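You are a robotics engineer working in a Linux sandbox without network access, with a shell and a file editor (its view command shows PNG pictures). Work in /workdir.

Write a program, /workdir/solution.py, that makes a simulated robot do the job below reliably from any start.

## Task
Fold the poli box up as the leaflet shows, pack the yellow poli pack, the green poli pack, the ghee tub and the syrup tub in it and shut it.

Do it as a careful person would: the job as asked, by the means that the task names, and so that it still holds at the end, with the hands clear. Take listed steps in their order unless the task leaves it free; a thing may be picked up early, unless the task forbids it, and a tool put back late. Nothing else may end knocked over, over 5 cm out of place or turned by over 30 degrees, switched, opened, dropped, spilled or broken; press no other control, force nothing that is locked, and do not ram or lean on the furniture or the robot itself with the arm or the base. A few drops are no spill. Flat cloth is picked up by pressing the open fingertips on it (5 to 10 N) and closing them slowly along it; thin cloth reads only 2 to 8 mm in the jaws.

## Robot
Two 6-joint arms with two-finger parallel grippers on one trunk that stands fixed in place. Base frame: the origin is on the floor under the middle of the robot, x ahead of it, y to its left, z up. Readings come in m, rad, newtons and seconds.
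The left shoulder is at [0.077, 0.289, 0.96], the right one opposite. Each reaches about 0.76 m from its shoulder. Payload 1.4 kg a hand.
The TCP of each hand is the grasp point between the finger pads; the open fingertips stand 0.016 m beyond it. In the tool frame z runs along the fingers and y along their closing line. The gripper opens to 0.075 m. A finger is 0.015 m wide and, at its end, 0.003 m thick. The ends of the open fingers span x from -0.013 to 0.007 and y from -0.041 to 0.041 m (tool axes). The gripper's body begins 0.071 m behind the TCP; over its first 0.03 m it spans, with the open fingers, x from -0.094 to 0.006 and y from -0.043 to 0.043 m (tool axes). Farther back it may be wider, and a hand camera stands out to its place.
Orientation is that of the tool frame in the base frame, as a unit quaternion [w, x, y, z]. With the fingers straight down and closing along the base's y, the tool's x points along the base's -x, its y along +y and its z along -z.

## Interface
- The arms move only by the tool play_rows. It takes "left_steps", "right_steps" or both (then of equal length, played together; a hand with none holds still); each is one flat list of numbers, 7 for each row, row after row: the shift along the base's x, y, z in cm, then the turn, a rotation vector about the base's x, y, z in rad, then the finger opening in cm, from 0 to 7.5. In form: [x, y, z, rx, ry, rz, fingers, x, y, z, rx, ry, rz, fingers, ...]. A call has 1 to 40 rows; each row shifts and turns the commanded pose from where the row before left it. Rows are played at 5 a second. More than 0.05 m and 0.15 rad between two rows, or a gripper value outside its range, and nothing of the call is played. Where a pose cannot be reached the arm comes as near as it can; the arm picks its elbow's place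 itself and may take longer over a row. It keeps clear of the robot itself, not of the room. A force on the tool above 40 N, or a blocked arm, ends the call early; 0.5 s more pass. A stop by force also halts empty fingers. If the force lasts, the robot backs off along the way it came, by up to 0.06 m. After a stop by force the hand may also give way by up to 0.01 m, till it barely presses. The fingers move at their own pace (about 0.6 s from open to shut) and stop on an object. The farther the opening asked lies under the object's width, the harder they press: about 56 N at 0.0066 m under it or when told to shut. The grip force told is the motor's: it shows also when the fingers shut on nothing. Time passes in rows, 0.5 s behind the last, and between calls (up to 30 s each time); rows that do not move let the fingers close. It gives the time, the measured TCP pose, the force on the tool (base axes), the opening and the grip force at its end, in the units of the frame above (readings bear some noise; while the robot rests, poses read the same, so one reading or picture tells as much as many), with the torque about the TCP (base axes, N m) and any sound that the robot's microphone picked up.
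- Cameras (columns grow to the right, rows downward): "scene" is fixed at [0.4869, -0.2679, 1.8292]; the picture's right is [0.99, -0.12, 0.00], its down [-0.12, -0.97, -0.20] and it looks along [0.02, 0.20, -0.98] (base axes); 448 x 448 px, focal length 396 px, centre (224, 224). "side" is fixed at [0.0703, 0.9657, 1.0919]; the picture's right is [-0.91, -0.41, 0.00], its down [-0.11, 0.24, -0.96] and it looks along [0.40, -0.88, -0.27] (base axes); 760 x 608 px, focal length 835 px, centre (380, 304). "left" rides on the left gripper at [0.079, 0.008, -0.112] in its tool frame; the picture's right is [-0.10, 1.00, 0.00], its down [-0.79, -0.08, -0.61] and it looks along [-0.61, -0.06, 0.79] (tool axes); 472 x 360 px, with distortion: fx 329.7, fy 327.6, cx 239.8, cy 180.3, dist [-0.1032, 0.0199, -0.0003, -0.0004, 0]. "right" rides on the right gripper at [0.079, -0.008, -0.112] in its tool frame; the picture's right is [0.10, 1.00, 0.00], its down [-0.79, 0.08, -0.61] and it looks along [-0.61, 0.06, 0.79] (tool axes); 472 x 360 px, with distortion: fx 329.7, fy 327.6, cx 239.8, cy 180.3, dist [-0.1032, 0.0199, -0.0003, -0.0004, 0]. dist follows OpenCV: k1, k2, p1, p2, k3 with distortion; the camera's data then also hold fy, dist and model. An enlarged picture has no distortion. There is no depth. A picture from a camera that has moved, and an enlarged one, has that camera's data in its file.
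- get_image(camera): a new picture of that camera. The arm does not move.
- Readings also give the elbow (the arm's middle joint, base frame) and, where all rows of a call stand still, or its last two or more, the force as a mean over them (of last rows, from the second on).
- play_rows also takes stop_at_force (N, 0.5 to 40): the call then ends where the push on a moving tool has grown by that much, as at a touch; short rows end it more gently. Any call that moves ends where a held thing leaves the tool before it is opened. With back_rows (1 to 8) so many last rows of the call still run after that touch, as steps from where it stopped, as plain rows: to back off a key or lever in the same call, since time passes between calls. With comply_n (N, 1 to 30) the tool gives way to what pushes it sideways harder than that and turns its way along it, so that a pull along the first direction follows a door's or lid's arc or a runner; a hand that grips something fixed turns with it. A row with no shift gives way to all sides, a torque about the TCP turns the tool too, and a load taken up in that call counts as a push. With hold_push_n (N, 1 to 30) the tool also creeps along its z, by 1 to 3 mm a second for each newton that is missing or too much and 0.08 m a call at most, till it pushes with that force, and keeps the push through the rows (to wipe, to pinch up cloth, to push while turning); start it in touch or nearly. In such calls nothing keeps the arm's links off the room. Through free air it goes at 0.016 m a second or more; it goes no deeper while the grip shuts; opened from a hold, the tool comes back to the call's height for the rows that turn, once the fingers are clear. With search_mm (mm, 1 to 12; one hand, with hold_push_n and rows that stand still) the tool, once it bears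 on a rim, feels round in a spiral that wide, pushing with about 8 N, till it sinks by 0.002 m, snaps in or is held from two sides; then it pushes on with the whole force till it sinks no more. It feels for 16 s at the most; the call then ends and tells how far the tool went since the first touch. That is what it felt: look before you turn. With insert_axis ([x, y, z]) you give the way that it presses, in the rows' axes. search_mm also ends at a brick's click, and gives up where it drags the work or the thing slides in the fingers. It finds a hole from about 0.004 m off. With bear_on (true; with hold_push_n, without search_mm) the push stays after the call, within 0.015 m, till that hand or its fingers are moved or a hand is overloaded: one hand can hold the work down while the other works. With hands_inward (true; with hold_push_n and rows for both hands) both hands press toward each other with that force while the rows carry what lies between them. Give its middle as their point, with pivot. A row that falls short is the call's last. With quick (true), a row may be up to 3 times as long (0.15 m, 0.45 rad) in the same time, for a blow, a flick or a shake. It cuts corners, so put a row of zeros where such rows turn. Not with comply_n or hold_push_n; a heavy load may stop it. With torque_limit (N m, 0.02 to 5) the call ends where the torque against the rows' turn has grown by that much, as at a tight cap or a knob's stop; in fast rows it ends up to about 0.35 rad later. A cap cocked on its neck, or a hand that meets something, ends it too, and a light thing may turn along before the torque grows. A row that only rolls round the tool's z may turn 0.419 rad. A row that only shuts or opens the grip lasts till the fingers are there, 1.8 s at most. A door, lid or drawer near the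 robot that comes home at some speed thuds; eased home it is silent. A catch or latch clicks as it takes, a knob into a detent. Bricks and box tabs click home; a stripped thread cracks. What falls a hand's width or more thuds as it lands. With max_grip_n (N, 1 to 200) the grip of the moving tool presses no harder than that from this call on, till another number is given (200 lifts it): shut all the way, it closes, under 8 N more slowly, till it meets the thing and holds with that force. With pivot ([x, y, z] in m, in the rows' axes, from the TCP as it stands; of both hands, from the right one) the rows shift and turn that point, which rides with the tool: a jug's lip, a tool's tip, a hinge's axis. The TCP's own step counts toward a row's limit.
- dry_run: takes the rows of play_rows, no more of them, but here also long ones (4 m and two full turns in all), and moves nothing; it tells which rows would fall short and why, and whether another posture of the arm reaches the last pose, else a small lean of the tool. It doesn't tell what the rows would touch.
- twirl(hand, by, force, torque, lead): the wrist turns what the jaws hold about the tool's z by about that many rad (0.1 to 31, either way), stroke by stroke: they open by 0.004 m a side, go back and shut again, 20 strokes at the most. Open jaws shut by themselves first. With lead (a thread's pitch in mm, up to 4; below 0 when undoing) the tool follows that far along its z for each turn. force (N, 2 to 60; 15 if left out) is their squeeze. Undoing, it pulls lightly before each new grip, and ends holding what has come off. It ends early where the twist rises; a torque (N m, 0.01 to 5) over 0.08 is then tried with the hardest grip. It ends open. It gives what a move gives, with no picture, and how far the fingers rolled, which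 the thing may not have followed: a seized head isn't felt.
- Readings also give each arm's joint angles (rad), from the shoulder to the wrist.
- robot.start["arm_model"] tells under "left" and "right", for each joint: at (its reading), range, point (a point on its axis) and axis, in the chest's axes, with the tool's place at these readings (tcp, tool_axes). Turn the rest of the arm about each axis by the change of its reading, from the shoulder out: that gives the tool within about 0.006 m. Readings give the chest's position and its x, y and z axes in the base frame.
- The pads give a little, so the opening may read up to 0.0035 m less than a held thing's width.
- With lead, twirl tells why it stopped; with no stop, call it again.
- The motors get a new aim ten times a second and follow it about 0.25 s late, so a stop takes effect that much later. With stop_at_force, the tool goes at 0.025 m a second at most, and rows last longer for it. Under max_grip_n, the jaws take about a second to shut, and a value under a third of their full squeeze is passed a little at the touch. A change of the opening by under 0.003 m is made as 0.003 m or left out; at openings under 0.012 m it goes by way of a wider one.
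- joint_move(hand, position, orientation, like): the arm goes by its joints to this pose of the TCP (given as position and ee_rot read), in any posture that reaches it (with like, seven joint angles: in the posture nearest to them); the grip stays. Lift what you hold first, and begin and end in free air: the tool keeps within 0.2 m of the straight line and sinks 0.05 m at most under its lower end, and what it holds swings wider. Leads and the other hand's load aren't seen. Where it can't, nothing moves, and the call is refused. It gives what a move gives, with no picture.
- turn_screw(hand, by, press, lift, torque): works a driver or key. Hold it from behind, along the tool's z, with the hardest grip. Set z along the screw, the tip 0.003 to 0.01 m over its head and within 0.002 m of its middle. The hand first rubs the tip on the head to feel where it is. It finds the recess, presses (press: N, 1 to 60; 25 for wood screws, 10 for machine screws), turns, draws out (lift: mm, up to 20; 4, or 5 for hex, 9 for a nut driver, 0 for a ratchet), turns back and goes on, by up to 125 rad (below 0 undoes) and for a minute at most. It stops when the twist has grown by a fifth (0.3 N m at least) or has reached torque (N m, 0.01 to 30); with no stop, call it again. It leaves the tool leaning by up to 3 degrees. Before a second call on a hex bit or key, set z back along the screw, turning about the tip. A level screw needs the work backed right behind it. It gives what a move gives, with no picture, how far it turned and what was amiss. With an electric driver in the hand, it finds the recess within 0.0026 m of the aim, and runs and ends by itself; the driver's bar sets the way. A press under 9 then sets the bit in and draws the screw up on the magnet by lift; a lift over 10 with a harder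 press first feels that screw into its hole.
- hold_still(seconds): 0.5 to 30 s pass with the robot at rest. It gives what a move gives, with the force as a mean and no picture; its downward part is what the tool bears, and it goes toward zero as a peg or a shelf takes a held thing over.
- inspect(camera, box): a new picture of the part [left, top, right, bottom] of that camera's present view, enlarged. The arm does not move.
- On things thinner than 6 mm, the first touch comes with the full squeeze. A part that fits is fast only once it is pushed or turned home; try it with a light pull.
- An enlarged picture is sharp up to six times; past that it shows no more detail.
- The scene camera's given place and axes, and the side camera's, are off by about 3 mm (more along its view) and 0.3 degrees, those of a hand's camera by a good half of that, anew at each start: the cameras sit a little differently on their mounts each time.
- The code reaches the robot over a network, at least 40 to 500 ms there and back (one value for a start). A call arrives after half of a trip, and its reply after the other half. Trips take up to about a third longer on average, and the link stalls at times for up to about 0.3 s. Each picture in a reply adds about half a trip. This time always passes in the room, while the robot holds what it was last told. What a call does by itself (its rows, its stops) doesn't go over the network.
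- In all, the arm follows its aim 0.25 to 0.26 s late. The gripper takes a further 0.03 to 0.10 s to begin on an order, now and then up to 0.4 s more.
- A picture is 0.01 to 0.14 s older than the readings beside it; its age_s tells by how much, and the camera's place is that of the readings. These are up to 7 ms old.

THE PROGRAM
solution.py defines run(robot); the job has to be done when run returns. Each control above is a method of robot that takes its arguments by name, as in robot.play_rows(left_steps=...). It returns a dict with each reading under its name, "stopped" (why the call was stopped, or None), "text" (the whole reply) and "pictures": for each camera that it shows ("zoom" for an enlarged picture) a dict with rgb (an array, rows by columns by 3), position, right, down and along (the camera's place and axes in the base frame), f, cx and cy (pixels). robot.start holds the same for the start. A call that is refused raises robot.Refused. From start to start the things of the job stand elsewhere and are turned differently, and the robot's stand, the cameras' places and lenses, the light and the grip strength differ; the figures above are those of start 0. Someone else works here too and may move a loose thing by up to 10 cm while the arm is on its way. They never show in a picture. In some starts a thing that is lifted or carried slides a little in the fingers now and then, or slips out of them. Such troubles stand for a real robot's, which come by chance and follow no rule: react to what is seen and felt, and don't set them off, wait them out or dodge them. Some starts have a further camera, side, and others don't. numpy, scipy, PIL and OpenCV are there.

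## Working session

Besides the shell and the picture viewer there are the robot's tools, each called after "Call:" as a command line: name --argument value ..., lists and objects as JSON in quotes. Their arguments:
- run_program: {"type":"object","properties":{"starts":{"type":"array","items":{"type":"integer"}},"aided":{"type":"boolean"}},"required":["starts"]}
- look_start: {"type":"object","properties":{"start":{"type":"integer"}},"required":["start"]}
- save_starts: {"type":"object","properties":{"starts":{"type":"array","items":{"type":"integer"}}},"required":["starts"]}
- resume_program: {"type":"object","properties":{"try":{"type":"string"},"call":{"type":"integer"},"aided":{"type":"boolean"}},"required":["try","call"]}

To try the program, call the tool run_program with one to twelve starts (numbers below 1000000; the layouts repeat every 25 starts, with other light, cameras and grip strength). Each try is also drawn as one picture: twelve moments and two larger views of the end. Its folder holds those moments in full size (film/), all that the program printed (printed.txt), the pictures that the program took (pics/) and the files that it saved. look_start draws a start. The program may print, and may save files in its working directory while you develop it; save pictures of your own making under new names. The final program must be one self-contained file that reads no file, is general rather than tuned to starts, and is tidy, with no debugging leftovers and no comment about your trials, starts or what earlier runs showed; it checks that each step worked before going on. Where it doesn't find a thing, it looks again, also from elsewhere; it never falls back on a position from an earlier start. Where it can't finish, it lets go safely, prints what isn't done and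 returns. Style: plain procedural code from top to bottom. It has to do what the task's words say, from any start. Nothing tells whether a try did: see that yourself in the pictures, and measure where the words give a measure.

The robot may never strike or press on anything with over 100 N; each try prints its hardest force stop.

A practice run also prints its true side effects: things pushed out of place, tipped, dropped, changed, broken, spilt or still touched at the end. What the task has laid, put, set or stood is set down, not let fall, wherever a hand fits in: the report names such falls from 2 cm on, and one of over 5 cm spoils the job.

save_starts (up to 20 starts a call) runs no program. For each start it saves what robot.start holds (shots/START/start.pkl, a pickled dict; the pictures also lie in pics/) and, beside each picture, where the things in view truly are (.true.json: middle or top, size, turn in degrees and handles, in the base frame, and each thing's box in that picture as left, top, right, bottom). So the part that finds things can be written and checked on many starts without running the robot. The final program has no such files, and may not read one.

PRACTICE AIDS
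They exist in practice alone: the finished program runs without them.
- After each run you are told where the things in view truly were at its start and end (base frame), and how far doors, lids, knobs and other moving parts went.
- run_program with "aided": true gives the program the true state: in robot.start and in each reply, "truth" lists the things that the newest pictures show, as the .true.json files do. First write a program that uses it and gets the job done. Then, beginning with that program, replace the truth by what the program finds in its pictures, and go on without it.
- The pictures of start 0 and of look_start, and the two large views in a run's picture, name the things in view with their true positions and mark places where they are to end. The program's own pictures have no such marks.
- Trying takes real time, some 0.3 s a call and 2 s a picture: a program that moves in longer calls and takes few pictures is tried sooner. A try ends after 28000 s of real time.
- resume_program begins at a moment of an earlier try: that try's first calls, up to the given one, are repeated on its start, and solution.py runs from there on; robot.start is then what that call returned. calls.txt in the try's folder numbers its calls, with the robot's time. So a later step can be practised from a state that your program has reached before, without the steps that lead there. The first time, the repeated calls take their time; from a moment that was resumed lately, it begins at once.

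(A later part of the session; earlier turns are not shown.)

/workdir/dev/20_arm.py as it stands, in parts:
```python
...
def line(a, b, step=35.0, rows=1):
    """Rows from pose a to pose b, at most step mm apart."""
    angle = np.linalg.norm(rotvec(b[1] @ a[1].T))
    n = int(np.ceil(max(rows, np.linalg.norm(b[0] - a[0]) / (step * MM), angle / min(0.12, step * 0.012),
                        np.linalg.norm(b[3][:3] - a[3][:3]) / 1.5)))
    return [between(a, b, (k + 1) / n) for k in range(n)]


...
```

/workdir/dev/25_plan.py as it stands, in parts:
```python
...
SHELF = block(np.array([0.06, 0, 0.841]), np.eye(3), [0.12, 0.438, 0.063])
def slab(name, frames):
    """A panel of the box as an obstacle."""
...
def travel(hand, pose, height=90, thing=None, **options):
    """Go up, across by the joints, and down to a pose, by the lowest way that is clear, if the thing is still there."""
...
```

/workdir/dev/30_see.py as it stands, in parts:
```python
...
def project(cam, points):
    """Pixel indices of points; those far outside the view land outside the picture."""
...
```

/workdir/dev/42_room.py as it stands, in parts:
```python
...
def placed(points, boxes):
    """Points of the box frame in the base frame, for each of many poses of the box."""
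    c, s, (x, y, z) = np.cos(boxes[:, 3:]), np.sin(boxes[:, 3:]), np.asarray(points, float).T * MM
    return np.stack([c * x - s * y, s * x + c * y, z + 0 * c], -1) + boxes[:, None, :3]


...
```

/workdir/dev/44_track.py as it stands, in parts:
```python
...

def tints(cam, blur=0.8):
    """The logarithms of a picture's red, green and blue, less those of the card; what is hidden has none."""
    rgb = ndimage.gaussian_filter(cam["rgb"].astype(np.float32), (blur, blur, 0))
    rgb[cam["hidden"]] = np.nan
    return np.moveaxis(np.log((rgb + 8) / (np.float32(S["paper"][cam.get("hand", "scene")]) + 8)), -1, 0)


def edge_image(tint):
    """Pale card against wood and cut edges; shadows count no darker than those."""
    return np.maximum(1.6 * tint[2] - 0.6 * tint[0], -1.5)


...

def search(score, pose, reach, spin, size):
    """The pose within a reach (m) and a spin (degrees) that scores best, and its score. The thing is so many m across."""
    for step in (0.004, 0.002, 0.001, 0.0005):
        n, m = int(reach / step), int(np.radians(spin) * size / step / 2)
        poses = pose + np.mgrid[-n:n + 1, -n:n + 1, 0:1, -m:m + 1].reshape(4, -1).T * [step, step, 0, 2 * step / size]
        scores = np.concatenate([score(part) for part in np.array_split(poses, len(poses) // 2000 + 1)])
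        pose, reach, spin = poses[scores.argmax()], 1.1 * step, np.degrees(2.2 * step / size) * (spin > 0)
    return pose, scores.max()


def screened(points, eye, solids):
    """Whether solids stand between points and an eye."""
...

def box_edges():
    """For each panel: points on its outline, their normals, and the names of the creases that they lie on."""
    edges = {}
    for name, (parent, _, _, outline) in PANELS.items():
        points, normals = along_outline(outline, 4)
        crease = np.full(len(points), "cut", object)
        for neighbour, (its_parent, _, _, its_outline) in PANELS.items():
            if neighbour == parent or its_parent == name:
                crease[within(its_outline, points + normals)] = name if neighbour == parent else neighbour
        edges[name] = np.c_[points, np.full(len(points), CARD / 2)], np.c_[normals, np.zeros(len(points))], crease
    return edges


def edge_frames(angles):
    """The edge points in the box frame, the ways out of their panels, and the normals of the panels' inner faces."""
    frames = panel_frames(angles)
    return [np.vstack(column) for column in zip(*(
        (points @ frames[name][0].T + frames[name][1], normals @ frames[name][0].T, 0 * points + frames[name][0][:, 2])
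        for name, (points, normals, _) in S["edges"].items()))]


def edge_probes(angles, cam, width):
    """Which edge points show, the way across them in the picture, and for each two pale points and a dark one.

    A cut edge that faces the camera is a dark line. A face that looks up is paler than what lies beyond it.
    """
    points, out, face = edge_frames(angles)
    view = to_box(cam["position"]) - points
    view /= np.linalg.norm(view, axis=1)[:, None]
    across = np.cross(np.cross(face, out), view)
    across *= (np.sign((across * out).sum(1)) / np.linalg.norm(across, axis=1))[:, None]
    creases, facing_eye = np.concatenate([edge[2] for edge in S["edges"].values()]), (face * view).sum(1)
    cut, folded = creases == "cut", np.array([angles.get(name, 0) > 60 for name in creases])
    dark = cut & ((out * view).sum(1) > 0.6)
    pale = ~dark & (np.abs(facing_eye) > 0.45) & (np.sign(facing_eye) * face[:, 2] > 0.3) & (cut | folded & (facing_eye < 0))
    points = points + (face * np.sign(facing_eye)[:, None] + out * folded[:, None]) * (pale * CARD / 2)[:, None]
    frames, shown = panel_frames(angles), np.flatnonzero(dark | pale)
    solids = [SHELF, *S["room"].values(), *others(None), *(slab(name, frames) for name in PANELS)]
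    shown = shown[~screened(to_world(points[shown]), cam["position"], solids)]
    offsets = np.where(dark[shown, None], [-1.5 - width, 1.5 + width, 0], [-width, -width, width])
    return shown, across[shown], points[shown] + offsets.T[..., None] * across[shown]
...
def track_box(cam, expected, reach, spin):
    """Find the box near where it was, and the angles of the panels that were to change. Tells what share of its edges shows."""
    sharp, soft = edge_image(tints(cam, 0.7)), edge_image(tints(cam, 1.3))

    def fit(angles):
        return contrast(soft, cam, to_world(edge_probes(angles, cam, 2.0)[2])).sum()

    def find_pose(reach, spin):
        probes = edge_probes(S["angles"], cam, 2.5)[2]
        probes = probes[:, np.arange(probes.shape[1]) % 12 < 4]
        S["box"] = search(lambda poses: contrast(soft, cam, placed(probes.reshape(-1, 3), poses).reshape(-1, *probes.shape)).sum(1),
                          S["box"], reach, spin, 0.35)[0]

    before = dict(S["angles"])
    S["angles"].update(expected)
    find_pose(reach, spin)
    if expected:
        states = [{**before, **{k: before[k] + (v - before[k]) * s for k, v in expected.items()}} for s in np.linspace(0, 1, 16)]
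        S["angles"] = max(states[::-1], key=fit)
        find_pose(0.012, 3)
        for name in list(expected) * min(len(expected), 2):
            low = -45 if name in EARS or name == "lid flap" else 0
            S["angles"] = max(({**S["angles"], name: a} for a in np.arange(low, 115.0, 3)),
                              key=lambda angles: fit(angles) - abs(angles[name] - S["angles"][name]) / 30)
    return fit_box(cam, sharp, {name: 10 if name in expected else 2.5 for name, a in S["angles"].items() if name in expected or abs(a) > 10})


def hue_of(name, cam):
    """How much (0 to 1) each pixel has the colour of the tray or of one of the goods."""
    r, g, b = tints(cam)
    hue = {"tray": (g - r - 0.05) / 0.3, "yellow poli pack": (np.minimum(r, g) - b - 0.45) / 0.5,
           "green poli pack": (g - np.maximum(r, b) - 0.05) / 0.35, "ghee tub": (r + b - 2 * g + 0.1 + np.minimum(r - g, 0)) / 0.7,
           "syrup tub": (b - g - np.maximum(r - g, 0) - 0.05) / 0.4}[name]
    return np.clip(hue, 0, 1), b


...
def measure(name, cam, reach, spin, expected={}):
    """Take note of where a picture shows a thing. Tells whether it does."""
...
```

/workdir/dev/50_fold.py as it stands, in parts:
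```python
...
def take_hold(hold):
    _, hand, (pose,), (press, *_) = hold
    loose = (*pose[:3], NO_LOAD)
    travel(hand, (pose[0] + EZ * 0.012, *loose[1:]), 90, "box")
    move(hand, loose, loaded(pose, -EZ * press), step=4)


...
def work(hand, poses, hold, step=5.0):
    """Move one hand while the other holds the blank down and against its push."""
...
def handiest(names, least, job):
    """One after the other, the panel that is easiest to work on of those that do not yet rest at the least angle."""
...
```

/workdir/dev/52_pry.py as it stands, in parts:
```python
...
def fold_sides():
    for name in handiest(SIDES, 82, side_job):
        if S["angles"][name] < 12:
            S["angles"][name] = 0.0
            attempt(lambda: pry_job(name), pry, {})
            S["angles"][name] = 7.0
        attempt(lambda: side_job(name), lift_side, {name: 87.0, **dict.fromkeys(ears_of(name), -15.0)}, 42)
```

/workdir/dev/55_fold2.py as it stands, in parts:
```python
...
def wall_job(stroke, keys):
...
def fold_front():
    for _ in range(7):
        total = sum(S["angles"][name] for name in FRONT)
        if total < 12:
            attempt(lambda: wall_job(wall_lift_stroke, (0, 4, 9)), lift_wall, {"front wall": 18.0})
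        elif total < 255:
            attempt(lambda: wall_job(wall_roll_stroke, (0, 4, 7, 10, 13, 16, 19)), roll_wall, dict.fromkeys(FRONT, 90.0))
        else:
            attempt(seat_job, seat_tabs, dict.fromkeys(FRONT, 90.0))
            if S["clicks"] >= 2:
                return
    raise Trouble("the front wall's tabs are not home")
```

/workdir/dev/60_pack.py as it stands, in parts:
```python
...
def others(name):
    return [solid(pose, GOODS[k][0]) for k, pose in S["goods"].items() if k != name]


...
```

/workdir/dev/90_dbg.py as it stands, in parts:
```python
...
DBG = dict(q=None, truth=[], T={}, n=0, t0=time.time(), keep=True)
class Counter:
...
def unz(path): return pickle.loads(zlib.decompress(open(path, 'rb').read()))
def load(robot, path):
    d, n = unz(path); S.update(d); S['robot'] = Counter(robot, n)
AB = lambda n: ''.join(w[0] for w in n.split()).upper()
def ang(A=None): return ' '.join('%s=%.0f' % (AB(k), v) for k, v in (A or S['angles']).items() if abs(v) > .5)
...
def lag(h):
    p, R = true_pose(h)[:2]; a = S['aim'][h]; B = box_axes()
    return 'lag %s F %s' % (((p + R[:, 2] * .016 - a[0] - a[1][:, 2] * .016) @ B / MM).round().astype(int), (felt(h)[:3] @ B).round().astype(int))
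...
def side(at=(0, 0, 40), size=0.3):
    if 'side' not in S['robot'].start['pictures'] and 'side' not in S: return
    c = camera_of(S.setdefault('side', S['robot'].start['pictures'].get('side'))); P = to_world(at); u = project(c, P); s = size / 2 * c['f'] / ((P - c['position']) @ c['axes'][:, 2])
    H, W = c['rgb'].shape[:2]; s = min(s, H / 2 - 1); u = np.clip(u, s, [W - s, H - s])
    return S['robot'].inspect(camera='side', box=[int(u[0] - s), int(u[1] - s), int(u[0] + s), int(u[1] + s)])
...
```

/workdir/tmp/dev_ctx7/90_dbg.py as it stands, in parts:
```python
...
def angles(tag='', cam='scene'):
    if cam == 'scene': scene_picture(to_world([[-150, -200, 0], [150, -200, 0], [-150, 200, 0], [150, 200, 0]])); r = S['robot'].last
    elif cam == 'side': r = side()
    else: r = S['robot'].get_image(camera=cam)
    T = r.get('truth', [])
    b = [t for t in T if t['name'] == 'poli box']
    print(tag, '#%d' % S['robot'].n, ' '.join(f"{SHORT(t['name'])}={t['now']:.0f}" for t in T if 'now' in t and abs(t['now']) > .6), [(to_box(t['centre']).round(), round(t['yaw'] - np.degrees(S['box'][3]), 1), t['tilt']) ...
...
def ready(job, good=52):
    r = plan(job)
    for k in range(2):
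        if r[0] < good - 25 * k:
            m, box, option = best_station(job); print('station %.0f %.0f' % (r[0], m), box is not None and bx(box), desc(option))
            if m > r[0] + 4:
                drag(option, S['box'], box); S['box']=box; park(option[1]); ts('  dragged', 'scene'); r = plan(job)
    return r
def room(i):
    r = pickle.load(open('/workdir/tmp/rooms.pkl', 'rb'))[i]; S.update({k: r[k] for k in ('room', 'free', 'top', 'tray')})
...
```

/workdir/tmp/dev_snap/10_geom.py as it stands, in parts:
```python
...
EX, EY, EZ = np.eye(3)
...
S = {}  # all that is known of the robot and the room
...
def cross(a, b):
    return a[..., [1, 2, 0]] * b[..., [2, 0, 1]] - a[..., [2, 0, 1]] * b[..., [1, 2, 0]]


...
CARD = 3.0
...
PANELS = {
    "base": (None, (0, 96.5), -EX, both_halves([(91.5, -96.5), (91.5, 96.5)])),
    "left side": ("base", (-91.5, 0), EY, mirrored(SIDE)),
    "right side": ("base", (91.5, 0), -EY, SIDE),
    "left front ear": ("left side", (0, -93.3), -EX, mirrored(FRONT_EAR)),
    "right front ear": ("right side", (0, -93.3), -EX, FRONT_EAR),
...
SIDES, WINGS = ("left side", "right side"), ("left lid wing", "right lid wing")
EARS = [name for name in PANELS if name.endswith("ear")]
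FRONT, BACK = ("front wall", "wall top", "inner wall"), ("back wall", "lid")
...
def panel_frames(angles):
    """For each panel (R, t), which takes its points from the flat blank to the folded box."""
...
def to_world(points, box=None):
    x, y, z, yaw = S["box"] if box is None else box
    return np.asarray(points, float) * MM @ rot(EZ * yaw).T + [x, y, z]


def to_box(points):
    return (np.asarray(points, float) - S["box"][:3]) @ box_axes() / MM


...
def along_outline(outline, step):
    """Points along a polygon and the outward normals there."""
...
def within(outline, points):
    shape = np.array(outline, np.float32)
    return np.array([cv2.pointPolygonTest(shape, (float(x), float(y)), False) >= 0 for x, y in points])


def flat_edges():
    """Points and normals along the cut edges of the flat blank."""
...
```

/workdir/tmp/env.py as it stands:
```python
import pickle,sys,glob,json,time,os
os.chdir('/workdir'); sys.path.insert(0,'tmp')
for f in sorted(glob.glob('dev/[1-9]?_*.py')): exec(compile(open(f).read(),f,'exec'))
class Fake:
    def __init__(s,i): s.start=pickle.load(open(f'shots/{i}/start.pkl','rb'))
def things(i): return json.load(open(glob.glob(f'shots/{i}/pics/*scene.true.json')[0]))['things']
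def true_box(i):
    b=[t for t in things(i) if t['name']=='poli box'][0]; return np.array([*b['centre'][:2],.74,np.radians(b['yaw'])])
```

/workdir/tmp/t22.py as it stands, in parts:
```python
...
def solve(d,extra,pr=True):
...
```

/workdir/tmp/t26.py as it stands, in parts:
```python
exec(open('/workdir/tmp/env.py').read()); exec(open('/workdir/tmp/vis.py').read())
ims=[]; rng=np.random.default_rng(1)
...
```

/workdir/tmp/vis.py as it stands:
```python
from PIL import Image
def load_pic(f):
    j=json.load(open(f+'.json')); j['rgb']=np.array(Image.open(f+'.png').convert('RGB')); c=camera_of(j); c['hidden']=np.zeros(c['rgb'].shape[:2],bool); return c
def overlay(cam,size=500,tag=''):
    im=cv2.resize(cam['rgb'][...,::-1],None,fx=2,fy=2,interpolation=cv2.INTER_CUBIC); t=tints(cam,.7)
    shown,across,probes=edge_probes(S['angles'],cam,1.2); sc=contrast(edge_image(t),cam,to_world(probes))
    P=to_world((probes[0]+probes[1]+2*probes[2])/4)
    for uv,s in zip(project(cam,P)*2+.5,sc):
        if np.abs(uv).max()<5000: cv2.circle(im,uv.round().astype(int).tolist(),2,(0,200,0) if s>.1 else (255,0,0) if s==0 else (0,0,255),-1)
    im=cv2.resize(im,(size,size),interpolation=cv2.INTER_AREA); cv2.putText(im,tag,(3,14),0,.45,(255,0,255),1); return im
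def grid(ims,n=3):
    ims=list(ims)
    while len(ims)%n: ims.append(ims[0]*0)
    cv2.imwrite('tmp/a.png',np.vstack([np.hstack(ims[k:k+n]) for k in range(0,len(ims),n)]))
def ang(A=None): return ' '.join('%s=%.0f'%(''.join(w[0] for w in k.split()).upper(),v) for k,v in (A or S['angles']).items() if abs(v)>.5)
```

View /workdir/tmp/a.png

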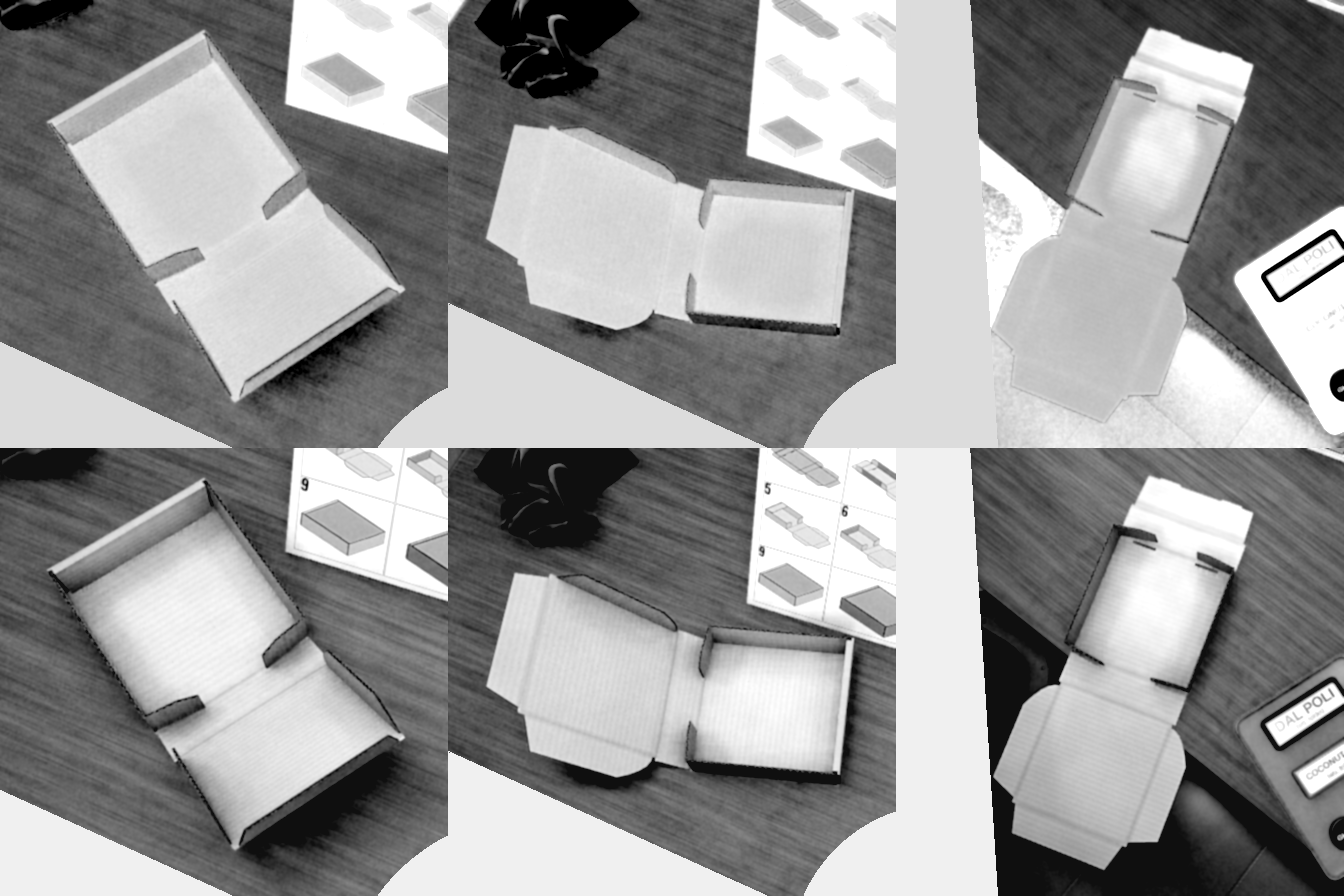

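```bash
cd /workdir; python3 - <<'E'
def sub(f,a,b):
    s=open(f).read(); assert a in s,(f,a); open(f,'w').write(s.replace(a,b))
def block(f,start,end,new):
    s=open(f).read(); i=s.index(start); j=s.index(end,i) if end else len(s); open(f,'w').write(s[:i]+new+s[j:])
f='dev/44_track.py'
block(f,'def edge_image','def search','''def edge_image(cam, blur):
    """Two measures by which card stands out against wood and cut edges: its paleness, and its hue, which shade does not change."""
    red, _, blue = tints(cam, blur)
    return np.dstack([np.maximum(1.6 * blue - 0.6 * red, -1.5), 2 * np.minimum(blue - red, 0)])


def probe(image, cam, points):
    """A picture's values at points in the room."""
    uv = project(cam, points).astype(np.float32).reshape(-1, points.shape[-2], 2)
    return cv2.remap(image, uv, None, cv2.INTER_LINEAR, borderValue=[np.nan] * 4).reshape(points.shape[:-1] + image.shape[2:])


''')
block(f,'def box_edges','def hue_of','''def box_edges():
    """Points on the panels' outlines and their normals, and the numbers of their panels and of those beyond (-1: none)."""
    edges = []
    for own, (name, (parent, _, _, outline)) in enumerate(PANELS.items()):
        points, normals = along_outline(outline, 4)
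        beyond = np.full(len(points), -1)
        for k, (neighbour, (its_parent, _, _, its_outline)) in enumerate(PANELS.items()):
            if neighbour == parent or its_parent == name:
                beyond[within(its_outline, points + normals)] = k
        edges.append((np.c_[points, 0 * beyond + CARD / 2], np.c_[normals, 0 * beyond], 0 * beyond + own, beyond))
    return [np.concatenate(column) for column in zip(*edges)]


def edge_frames(angles):
    """The edge points in the box frame, the ways out of their panels, and the normals of their inner faces and of those beyond."""
    (points, normals, own, beyond), (R, t) = S["edges"], map(np.array, zip(*panel_frames(angles).values()))
    return (R[own] @ points[..., None])[..., 0] + t[own], (R[own] @ normals[..., None])[..., 0], R[own, :, 2], R[beyond, :, 2]


def edge_probes(angles, cam, width):
    """Which edge points show, the way across them in the picture, and for each two pale points and a dark one.

    A cut edge that faces the camera is a dark line. A face is paler than the room beyond it, and than a face that looks up less.
    """
    points, out, face, next_face = edge_frames(angles)
    view = to_box(cam["position"]) - points
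    view /= np.linalg.norm(view, axis=1)[:, None]
    across = cross(cross(face, out), view)
    across *= (np.sign((across * out).sum(1)) / np.linalg.norm(across, axis=1))[:, None]
    cut, facing_eye = S["edges"][3] < 0, (face * view).sum(1)
    up = np.sign(facing_eye) * face[:, 2] > 0.3
    ridge = ~cut & (facing_eye < 0) & ((face * next_face).sum(1) < 0.85) & (up | ((next_face * view).sum(1) > 0))
    dark = cut & ((out * view).sum(1) > 0.45)
    pale = ~dark & (np.abs(facing_eye) > 0.2) & (cut | ridge) & (up | (points[:, 2] > 60))
    points = points + (face * np.sign(facing_eye)[:, None] + out * ridge[:, None]) * (pale * CARD / 2)[:, None]
    frames, shown = panel_frames(angles), np.flatnonzero((dark | pale) & (points[:, 2] > -2))
    solids = [SHELF, *S["room"].values(), *others(None), *(slab(name, frames) for name in PANELS)]
    shown = shown[~screened(to_world(points[shown]), cam["position"], solids)]
    offsets = np.where(dark[shown, None], [-1.5 - width, 1.5 + width, 0], [-width, -width, width])
    return shown, across[shown], points[shown] + offsets.T[..., None] * across[shown]


def contrast(image, cam, probes):
    """How clearly (0 to 1) edges show at probes; less than 0 where there is none, and 0 where they are hidden."""
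    values = probe(image, cam, probes)
    one, two, dark = np.moveaxis(values + np.roll(values, 1, -2), -3, 0) / 2  # neighbours even out the flutes
    step = np.maximum((one + two) / 2 - dark, 0).sum(-1) / 1.5
    return np.nan_to_num(step / (step + 0.15) - 0.25)


def fit_box(cam, image, doubts):
    """Adjust the box's pose and the angles that are in doubt till its edges fall on those in a picture."""
    names, prior = list(doubts), np.diag(np.array([50, 50, 20, *doubts.values()]) ** -2.0)
    total = np.zeros(len(prior))
    for width in (5, 4, 3, 2):
        shown, across, probes = edge_probes(S["angles"], cam, 1.2)
        offsets = np.arange(-width, width + 0.1, 0.4)
        scores = contrast(image, cam, to_world(probes + offsets[:, None, None, None] * across))
        peak, points = scores.argmax(0), edge_frames(S["angles"])[0][shown]
        found = (scores.max(0) > 0.12) & (peak > 0) & (peak < len(offsets) - 1)
        shifts = [EX, EY, np.cross(EZ, points) * np.radians(1)]
        shifts += [edge_frames({**S["angles"], name: S["angles"][name] + 1})[0][shown] - points for name in names]
        J, step = np.stack([(shift * across).sum(1) for shift in shifts], 1), np.zeros(len(prior))
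        for _ in range(5):
            weight = 0.3 * found / (1 + ((offsets[peak] - J @ step) / (width / 3)) ** 2)
            step = np.linalg.solve(J.T @ (J * weight[:, None]) + prior, J.T @ (weight * offsets[peak]) - prior @ total)
        total += step
        S["box"] = np.r_[to_world([*step[:2], 0]), S["box"][3] + np.radians(step[2])]
        S["angles"].update({name: S["angles"][name] + change for name, change in zip(names, step[3:])})
    scores = contrast(image, cam, to_world(edge_probes(S["angles"], cam, 1.2)[2]))
    return (scores > 0.1).sum() / max(80, (scores != 0).sum())


def track_box(cam, expected, reach, spin):
    """Find the box near where it was, and the angles of the panels that were to change. Tells what share of its edges shows."""
    sharp, soft = edge_image(cam, 0.7), edge_image(cam, 1.3)

    def fit(angles):
        return contrast(soft, cam, to_world(edge_probes(angles, cam, 2.0)[2])).sum()

    def find_pose(reach, spin):
        probes = edge_probes(S["angles"], cam, 2.5)[2]
        probes = probes[:, np.arange(probes.shape[1]) % 12 < 4]
        S["box"] = search(lambda poses: contrast(soft, cam, placed(probes.reshape(-1, 3), poses).reshape(-1, *probes.shape)).sum(1),
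                          S["box"], reach, spin, 0.35)[0]

    def sweep(name):
        low, high, step = SWEEPS.get(name, (-78 * (name in EARS), 112, 3))
        S["angles"] = max(({**S["angles"], name: a} for a in np.arange(low, high, step)),
                          key=lambda angles: fit(angles) - abs(angles[name] - S["angles"][name]) / 30)

    before = dict(S["angles"])
    S["angles"].update(expected)
    find_pose(reach, spin)
    if expected:
        states = [{**before, **{k: before[k] + (v - before[k]) * s for k, v in expected.items()}} for s in np.linspace(0, 1, 25)]
        S["angles"] = max(states[::-1], key=fit)
        find_pose(0.012, 3)
    loose = [name for name in PANELS if name in expected or name == "back wall" and before[name] > 10]
    for name in loose * min(len(loose), 2):
        sweep(name)
    locked = dict.fromkeys([*FRONT, *EARS[:2]], 90.0) if sum(S["angles"][name] for name in FRONT) > 245 else {}
    S["angles"].update(locked)
    return fit_box(cam, sharp, {name: 10 if name in loose else 2 for name, a in S["angles"].items()
                                if name not in locked and (name in loose or abs(a) > 10)})


''')
sub(f,'''def tints(cam''','''SWEEPS = {"back wall": (0, 93, 1.2), "lid": (-6, 99, 1.5), "lid flap": (-27, 100, 3), **dict.fromkeys(FRONT, (0, 97, 3))}


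def tints(cam''')
sub(f,'edge_image(tints(cam, 1.3))','edge_image(cam, 1.3)')
sub('tmp/vis.py',"contrast(edge_image(t),cam","contrast(edge_image(cam,.7),cam")
E
cat > tmp/m.py <<'E'
exec(open('/workdir/tmp/env.py').read()); exec(open('/workdir/tmp/vis.py').read())
DBG['keep']=False
def mload(f):
    small,name,cam,reach,spin,expected,T=unz(f); S.update(small); S['edges']=box_edges(); S['flat edges']=flat_edges(); DBG['truth']=T
    class R: n=int(os.path.basename(f).split('_')[1])
    S['robot']=R(); return name,cam,reach,spin,expected
if __name__=='__main__' and len(sys.argv)>1:
    ims=[]
    for f in sys.argv[1:]:
        a=mload(f); t=time.time(); measure(*a); print('      %.1fs'%(time.time()-t),ang()); ims.append(overlay(a[1],896 if len(sys.argv)==2 else 600 if len(sys.argv)<6 else 500,f[5:]))
    grid(ims,min(len(ims),2 if len(ims)<5 else 3))
E
OMP_NUM_THREADS=1 python3 tmp/m.py runs/078_start7/m_{286,334,346,409,449}_B.pkz runs/078_start0/m_108_B.pkz
```

```text
    see box #286 q0.85  d[-13, 13, -1] err[3, -2, 0] LFE=90 RFE=90 FW=90 WT=90 IW=90
      1.2s LS=86 RS=88 LFE=90 RFE=90 LBE=82 RBE=82 FW=90 WT=90 IW=90
    see box #334 q0.55 NO d[0, 0, 0] err[5, 0, 1] BW=23 L=-5
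      1.5s LS=89 RS=88 LFE=80 RFE=82 LBE=81 RBE=82 FW=88 WT=116 IW=99 BW=23 L=-5
    see box #346 q0.93  d[-2, 2, 0] err[3, -3, 0] LFE=90 RFE=90 WT=90 IW=90 BW=34 RLW=2 LF=1(1)
      1.7s LS=89 RS=88 LFE=90 RFE=90 LBE=83 RBE=83 FW=90 WT=90 IW=90 BW=34 L=12 RLW=2 LF=1
    see box #409 q0.94  d[0, -1, 0] err[3, -2, 0] LFE=90 RFE=90 WT=90 IW=90 RLW=93 LF=-4(-5)
      1.6s LS=88 RS=88 LFE=90 RFE=90 LBE=84 RBE=84 FW=90 WT=90 IW=90 BW=37 L=8 RLW=93 LF=-4
    see box #449 q0.81  d[0, 0, 0] err[4, -1, 0] LFE=90 RFE=90 WT=90 IW=90 LLW=95 LF=100(47)
      1.2s LS=88 RS=89 LFE=90 RFE=90 LBE=82 RBE=83 FW=90 WT=90 IW=90 BW=34 L=8 LLW=95 RLW=94 LF=100
    see box #108 q0.79  d[-12, -21, -2] err[-1, 1, 0] RS=86 RFE=-15 RBE=-14
      1.4s LS=89 RS=86 LFE=-42 RFE=-15 LBE=-39 RBE=-14
```

View /workdir/tmp/a.png

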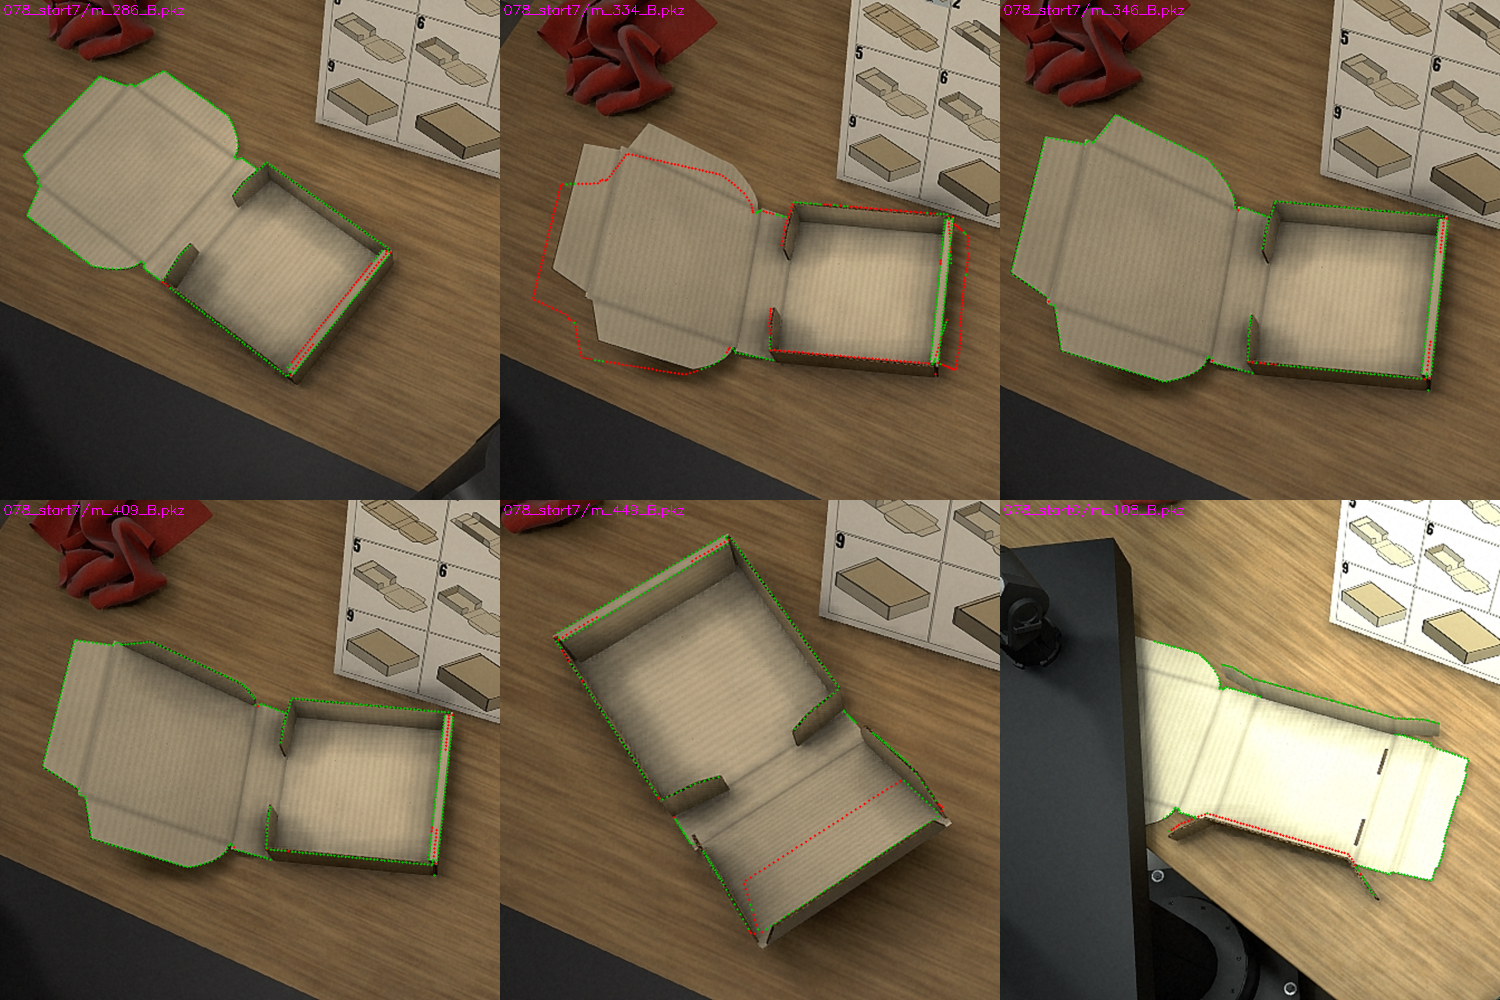

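```bash
cd /workdir; cat > tmp/ed.py <<'E'
def sub(f,a,b):
    f='dev/'+f if '/' not in f else f
    s=open(f).read(); assert a in s,(f,a); open(f,'w').write(s.replace(a,b))
def block(f,start,end,new):
    f='dev/'+f if '/' not in f else f
    s=open(f).read(); i=s.index(start); j=s.index(end,i+1) if end else len(s); open(f,'w').write(s[:i]+new+s[j:])
E
python3 - <<'E'
exec(open('tmp/ed.py').read())
f='44_track.py'
block(f,'def track_box','def hue_of','''def borne_by(names):
    """These panels and all that hang on them."""
    names = list(names)
    for name, panel in PANELS.items():
        if panel[0] in names and name not in names:
            names.append(name)
    return names


def track_box(cam, expected, reach, spin):
    """Find the box near where it was, and the angles of the panels that were to change. Tells what share of its edges shows."""
    sharp, soft = edge_image(cam, 0.7), edge_image(cam, 1.3)
    before, loose = dict(S["angles"]), borne_by(expected)

    def fit(angles):
        return contrast(soft, cam, to_world(edge_probes(angles, cam, 2.0)[2])).sum()

    def find_pose(reach, spin, skip):
        shown, _, probes = edge_probes(S["angles"], cam, 2.5)
        probes = probes[:, ~np.isin(np.array(list(PANELS))[S["edges"][2][shown]], skip)]
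        probes = probes[:, np.arange(probes.shape[1]) % max(4, probes.shape[1] // 40) < 4]
        if probes.shape[1] > 20:
            S["box"] = search(lambda poses: contrast(soft, cam, placed(probes.reshape(-1, 3), poses).reshape(-1, *probes.shape)).sum(1),
                              S["box"], reach, spin, 0.35)[0]

    def choices(name):
        low, high, step = SWEEPS.get(name, (-78 * (name in EARS), 112, 3))
        free = name in expected and len(loose) > 0
        return [{name: a} for a in np.arange(low, high, step) if free or abs(a - S["angles"][name]) < 14] + [{}]

    def settle(states):
        S["angles"] = max(({**S["angles"], **state} for state in states), key=lambda angles: fit(angles) - sum(
            abs(a - S["angles"][name]) / (30 if name in expected else 5) for name, a in angles.items()))

    S["angles"].update(expected)
    find_pose(reach, spin, loose)
    settle({k: before[k] + (v - before[k]) * s for k, v in expected.items()} for s in np.linspace(1, 0, 25))
    if "lid flap" in expected:
        settle({**a, **b} for a in choices("back wall") for b in choices("lid flap") if abs(a.get("back wall", 0) - S["angles"]["back wall"]) < 14)
    raised = [name for name in PANELS if name in expected or abs(before[name]) > 10]
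    for names in (raised, expected):
        for name in names:
            settle(choices(name))
    find_pose(0.008, 2, [])
    locked = dict.fromkeys([*FRONT, *EARS[:2]], 90.0) if sum(S["angles"][name] for name in FRONT) > 245 else {}
    S["angles"].update(locked)
    return fit_box(cam, sharp, {name: 10 if name in expected else 3 for name in raised if name not in locked})


''')
sub(f,'''        free = name in expected and len(loose) > 0
        return [{name: a} for a in np.arange(low, high, step) if free or abs(a - S["angles"][name]) < 14] + [{}]''','''        return [{}] + [{name: a} for a in np.arange(low, high, step) if name in expected or abs(a - S["angles"][name]) < 14]''')
E
OMP_NUM_THREADS=1 python3 tmp/m.py runs/078_start7/m_{286,334,346,409,449}_B.pkz runs/078_start0/m_108_B.pkz
```

```text
    see box #286 q0.85  d[-13, 13, -1] err[3, -2, 0] LFE=90 RFE=90 FW=90 WT=90 IW=90
      1.5s LS=87 RS=88 LFE=90 RFE=90 LBE=82 RBE=82 FW=90 WT=90 IW=90
    see box #334 q0.93  d[-1, -2, -1] err[3, -3, 0] LFE=90 RFE=90 WT=90 IW=90 BW=35 L=11
      1.9s LS=88 RS=88 LFE=90 RFE=90 LBE=84 RBE=83 FW=90 WT=90 IW=90 BW=35 L=11
    see box #346 q0.93  d[-2, 3, 0] err[3, -2, 0] LFE=90 RFE=90 WT=90 IW=90 BW=34 RLW=2 LF=1(1)
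      6.6s LS=88 RS=88 LFE=90 RFE=90 LBE=84 RBE=83 FW=90 WT=90 IW=90 BW=34 L=12 RLW=2 LF=1
    see box #409 q0.94  d[0, -1, 0] err[3, -2, 0] LFE=90 RFE=90 WT=90 IW=90 RLW=93 LF=-4(-5)
      6.3s LS=88 RS=88 LFE=90 RFE=90 LBE=84 RBE=83 FW=90 WT=90 IW=90 BW=37 L=8 RLW=93 LF=-4
    see box #449 q0.90  d[0, 0, 0] err[4, -1, 0] LFE=90 RFE=90 WT=90 IW=90 BW=30 LF=48(47)
      5.5s LS=88 RS=89 LFE=90 RFE=90 LBE=81 RBE=82 FW=90 WT=90 IW=90 BW=30 L=8 LLW=92 RLW=93 LF=48
    see box #108 q0.99  d[-12, -21, -2] err[-1, 1, 0] LS=80 RS=86 LFE=-36 RFE=-15 RBE=-14
      2.0s LS=80 RS=86 LFE=-36 RFE=-15 LBE=-38 RBE=-14
```

View /workdir/tmp/a.png

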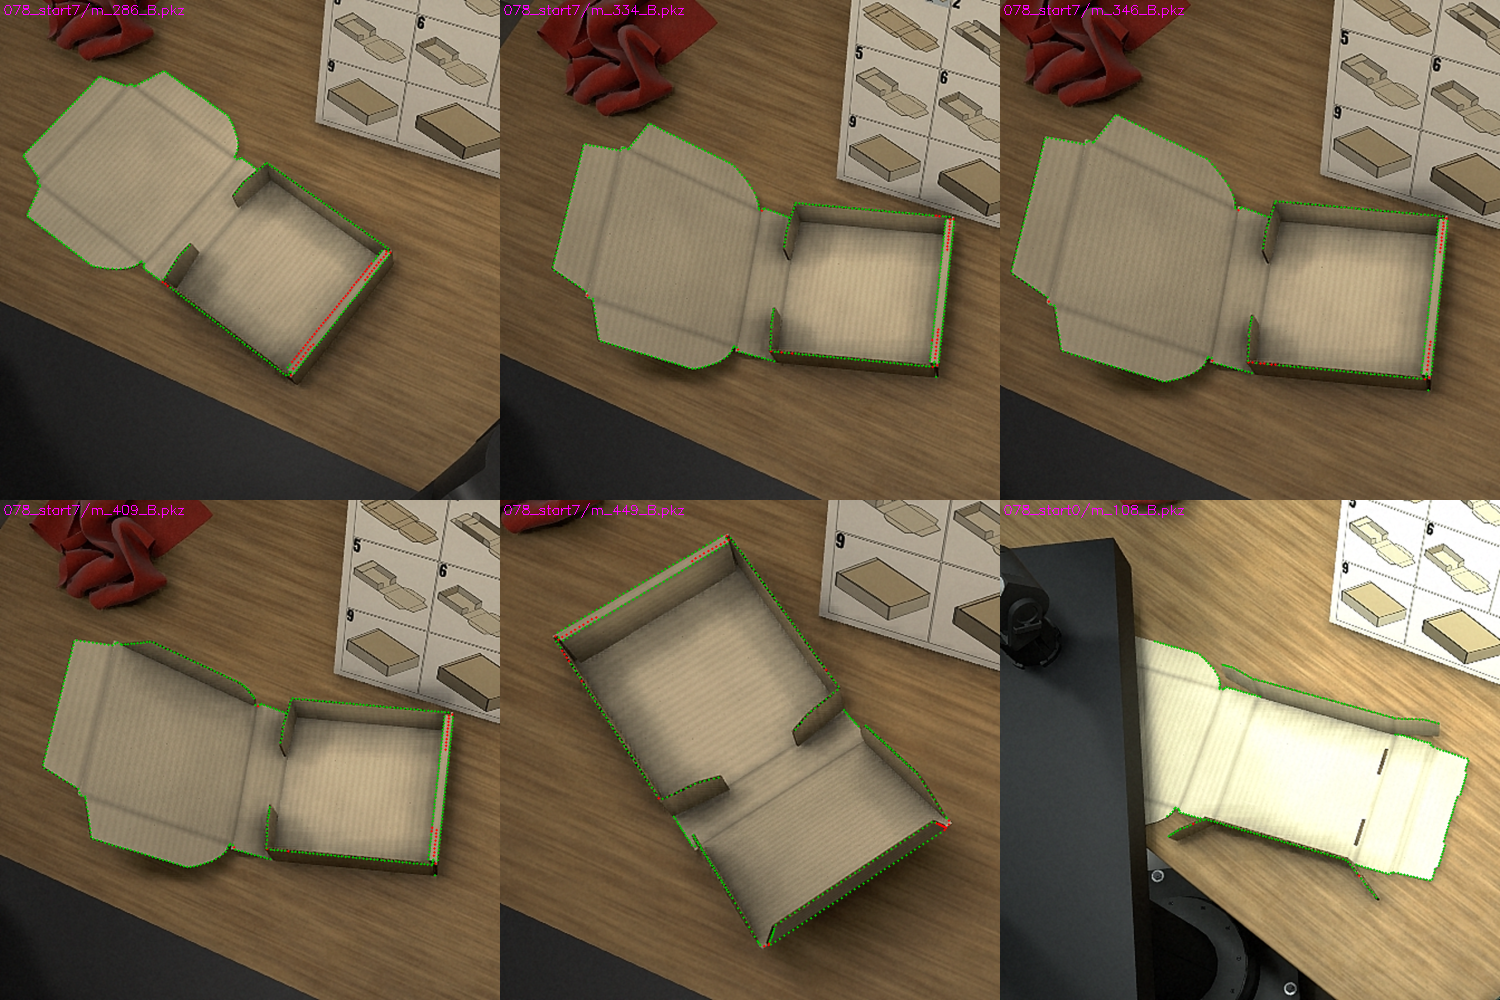

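```bash
cd /workdir; python3 - <<'E'
exec(open('tmp/ed.py').read())
sub('44_track.py','''    frames, shown = panel_frames(angles), np.flatnonzero((dark | pale) & (points[:, 2] > -2))
''','''    buried = np.isin(S["edges"][2], [list(PANELS).index(name) for name in EARS[:2]]) & wall_closed(angles)
    frames, shown = panel_frames(angles), np.flatnonzero((dark | pale) & ~buried)
''')
sub('44_track.py','''if sum(S["angles"][name] for name in FRONT) > 245 else {}''','''if wall_closed(S["angles"]) else {}''')
sub('44_track.py','''def edge_probes''','''def wall_closed(angles):
    return sum(angles[name] for name in FRONT) > 245


def edge_probes''')
sub('55_fold2.py','''        total = sum(S["angles"][name] for name in FRONT)
        if total < 12:''','''        if sum(S["angles"][name] for name in FRONT) < 12:''')
sub('55_fold2.py','elif total < 255:','elif not wall_closed(S["angles"]):')
sub('52_pry.py','handiest(SIDES, 82, side_job)','handiest(SIDES, 77, side_job)')
sub('90_dbg.py',"S['robot'] = Counter(robot, n)\n","S['robot'] = Counter(robot, n); S['edges'] = box_edges()\n")
E
dev/build.sh <<'E'
def run(robot):
    sys.stdout = open('log.txt', 'w', buffering=1)
    load(robot,'/workdir/runs/078_start0/state_240.pkz'); S['side']=pickle.load(open('/workdir/shots/0/start.pkl','rb'))['pictures']['side']
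    (_, hand, _, stroke), hold = ready(lambda: wall_job(wall_lift_stroke, (0, 4, 9)))
    take_hold(hold); print('hold',lag(hold[1]))
    travel(hand, stroke[0], 60)
    for k in range(1,len(stroke)):
        work(hand,[stroke[k]],hold); r=side((0,-110,20),.3); T=r['truth']
        print(k,to_box(S['aim'][hand][0]).round(),'holder',lag(hold[1]),[(AB(t['name'][9:]),t['now']) for t in T if t.get('now') and abs(t['now'])<60 and abs(t['now'])>.5],[(to_box(t['centre']).round(),t['tilt']) for t in T if t['name']=='poli box'])
E
```

```text
(no output)
```

Call:
resume_program --try "078_start0" --call 240 --aided true

```text
start 0: the program ran to its end; ended at 907 s after 27 calls; force stops 0; side effects: poli tray was pushed out of place; poli box is still touched; picture: runs/079_start0/film.png
truly, at the start (base frame, m): poli box middle [0.373, 0.09, 0.741], turned 49.0 degrees; poli pack middle [0.678, -0.099, 0.757], turned -55.0 degrees; poli box inside top [0.372, 0.091, 0.743], turned 49.0 degrees; poli pack middle [0.612, -0.145, 0.757], turned -55.0 degrees; ghee tub middle [0.516, -0.156, 0.759], turned -55.0 degrees; syrup tub middle [0.568, -0.23, 0.759], turned -55.0 degrees; poli box back wall middle [0.282, 0.17, 0.741], turned to -0.0 degrees (shut 90.0, open 0.0); poli box left side middle [0.297, 0.003, 0.741], turned to 0.0 degrees (shut 90.0, open 0.0); poli box left back ear middle [0.207, 0.082, 0.741], turned to 0.0 degrees (shut 90.0, open 0.0); poli box right side middle [0.449, 0.178, 0.741], turned to 0.0 degrees (shut 90.0, open 0.0); poli box right back ear middle [0.358, 0.256, 0.741], turned to 0.0 degrees (shut 90.0, open 0.0); poli box front wall middle [0.464, 0.011, 0.741], turned to -0.0 degrees (shut 90.0, open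 0.0); poli box left front ear middle [0.39, -0.077, 0.741], turned to -0.0 degrees (shut 90.0, open 0.0); poli box lid middle [0.195, 0.245, 0.741], turned to 0.0 degrees (shut 90.0, open 0.0); poli box wall top middle [0.485, -0.007, 0.741], turned to -0.0 degrees (shut 90.0, open 0.0); poli box left lid wing middle [0.123, 0.168, 0.741], turned to 0.0 degrees (shut 90.0, open 0.0)
truly, at the end (base frame, m): poli box middle [0.425, -0.03, 0.741], turned 152.0 degrees; poli pack middle [0.627, -0.208, 0.757], turned 26.0 degrees; poli box inside top [0.424, -0.032, 0.743], turned 152.0 degrees; poli pack middle [0.66, -0.281, 0.757], turned 25.0 degrees; ghee tub middle [0.657, -0.377, 0.759], turned 25.0 degrees; syrup tub middle [0.739, -0.338, 0.759], turned 25.0 degrees; poli box inner wall middle [0.506, 0.125, 0.742], turned to 0.3 degrees (shut 90.0, open 0.0); poli box wall top middle [0.494, 0.101, 0.742], turned to 0.2 degrees (shut 90.0, open 0.0); poli box front wall middle [0.481, 0.077, 0.741], turned to -0.0 degrees (shut 90.0, open 0.0); poli box back wall middle [0.369, -0.137, 0.742], turned to 0.4 degrees (shut 90.0, open 0.0); poli box right back ear middle [0.322, -0.085, 0.767], turned to 82.3 degrees (shut 90.0, open 0.0); poli box left back ear middle [0.439, -0.145, 0.766], turned to 85.9 degrees (shut 90.0, open 0.0); poli box right side middle [0.343, 0.013, 0.766], turned to 86.6 degrees (shut 90.0, open 0.0); poli box left front ear middle [0.525, 0.026, 0.766], turned to 84.3 degrees (shut 90.0, open 0.0); poli box right front ear middle [0.413, 0.086, 0.767], turned to 82.2 degrees (shut 90.0, open 0.0); poli box left side middle [0.507, -0.073, 0.766], turned to 88.9 degrees (shut 90.0, open 0.0)
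truly, parts that move: poli box back wall turns from 90 (shut) to 0 (open) degrees: -0 at the start, -2.5 to 2.1 on the way, 0.4 at the end; poli box left side turns from 90 (shut) to 0 (open) degrees: 0 at the start, 0 to 159.9 on the way, 88.9 at the end; poli box left back ear turns from 90 (shut) to 0 (open) degrees: 0 at the start, -75.1 to 155.7 on the way, 85.9 at the end; poli box right side turns from 90 (shut) to 0 (open) degrees: 0 at the start, 0 to 147.9 on the way, 86.6 at the end; poli box right back ear turns from 90 (shut) to 0 (open) degrees: 0 at the start, -31.9 to 157.6 on the way, 82.3 at the end; poli box front wall turns from 90 (shut) to 0 (open) degrees: -0 at the start, -9.7 to 6 on the way, -0 at the end; poli box left front ear turns from 90 (shut) to 0 (open) degrees: -0 at the start, -75.2 to 157.8 on the way, 84.3 at the end; poli box lid turns from 90 (shut) to 0 (open) degrees: 0 at the start, -1.1 to 0 on the way, -1.1 at the end
```

```bash
cd /workdir; d=$(ls -d runs/* | tail -1); cat $d/log.txt; ls $d/pics | tail -30 | tr '\n' ' '
```

```text
  ready [424, -29, 152] merit 63 l c3 [-6, -161, 3] t10 r-4 r c3 [0, 35, 6] t21 r41 cpu 0
hold lag [ 1 -2  0] F [  1   2 -14]
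      work lag [-2 -1  4] F [ 6  2 -1]
1 [  -3. -172.   19.] holder lag [ 1 -2  0] F [  1   2 -13] [] [(array([-1.,  1.,  1.]), 0)]
      work lag [-2  0  1] F [ 9  2 -5]
2 [  -3. -171.   19.] holder lag [ 1 -2  0] F [  1   2 -13] [] [(array([-1.,  1.,  1.]), 0)]
      work lag [-3 -8  2] F [ 9  6 -5]
3 [  -3. -161.   19.] holder lag [ 3 -2  0] F [  0   0 -13] [] [(array([-1.,  1.,  1.]), 0)]
      work lag [-2  3  3] F [ 9  8 -5]
4 [  -3. -161.   19.] holder lag [ 3 -2 -1] F [  0  -4 -13] [] [(array([-1.,  1.,  1.]), 0)]
      work lag [-2  3  2] F [ 9  8 -1]
5 [  -3. -161.   19.] holder lag [ 3 -2  0] F [  0  -4 -14] [] [(array([-1.,  1.,  1.]), 0)]
      work lag [-1  2  1] F [20  9 -1]
6 [  -3. -160.   36.] holder lag [ 3 -1  0] F [  0  -4 -14] [('IW', 2.9), ('WT', 3.4), ('FW', 6.0)] [(array([-1.,  1.,  1.]), 0)]
      work lag [-2 26  5] F [14  2 -1]
7 [  -3. -155.   54.] holder lag [ 3 -2  0] F [  0  -3 -14] [] [(array([-1.,  1.,  1.]), 0)]
      work lag [-3 24  8] F [20  3 -3]
8 [  -3. -146.   73.] holder lag [ 3 -2  0] F [  0  -2 -13] [] [(array([-1.,  1.,  1.]), 0)]
      work lag [-2 23  7] F [12  2 -2]
9 [  -3. -127.   96.] holder lag [ 3 -2  0] F [  0  -2 -13] [] [(array([-1.,  1.,  1.]), 0)]
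      work lag [-3 10  7] F [14  3 -3]
10 [  -3. -145.   75.] holder lag [ 3 -3  0] F [  1  -1 -13] [] [(array([-1.,  1.,  1.]), 0)]
      work lag [-1 -2  2] F [19  5 -2]
11 [  -3. -171.   50.] holder lag [ 2 -3  0] F [  1   1 -13] [] [(array([-1.,  1.,  1.]), 0)]
290_zoom.json 290_zoom.png 292_zoom.json 292_zoom.png 297_zoom.json 297_zoom.png 299_zoom.json 299_zoom.png 301_zoom.json 301_zoom.png 303_zoom.json 303_zoom.png 305_zoom.json 305_zoom.png 307_zoom.json 307_zoom.png 309_zoom.json 309_zoom.png 311_zoom.json 311_zoom.png 313_zoom.json 313_zoom.png 315_zoom.json 315_zoom.png 318_zoom.json 318_zoom.png 
```

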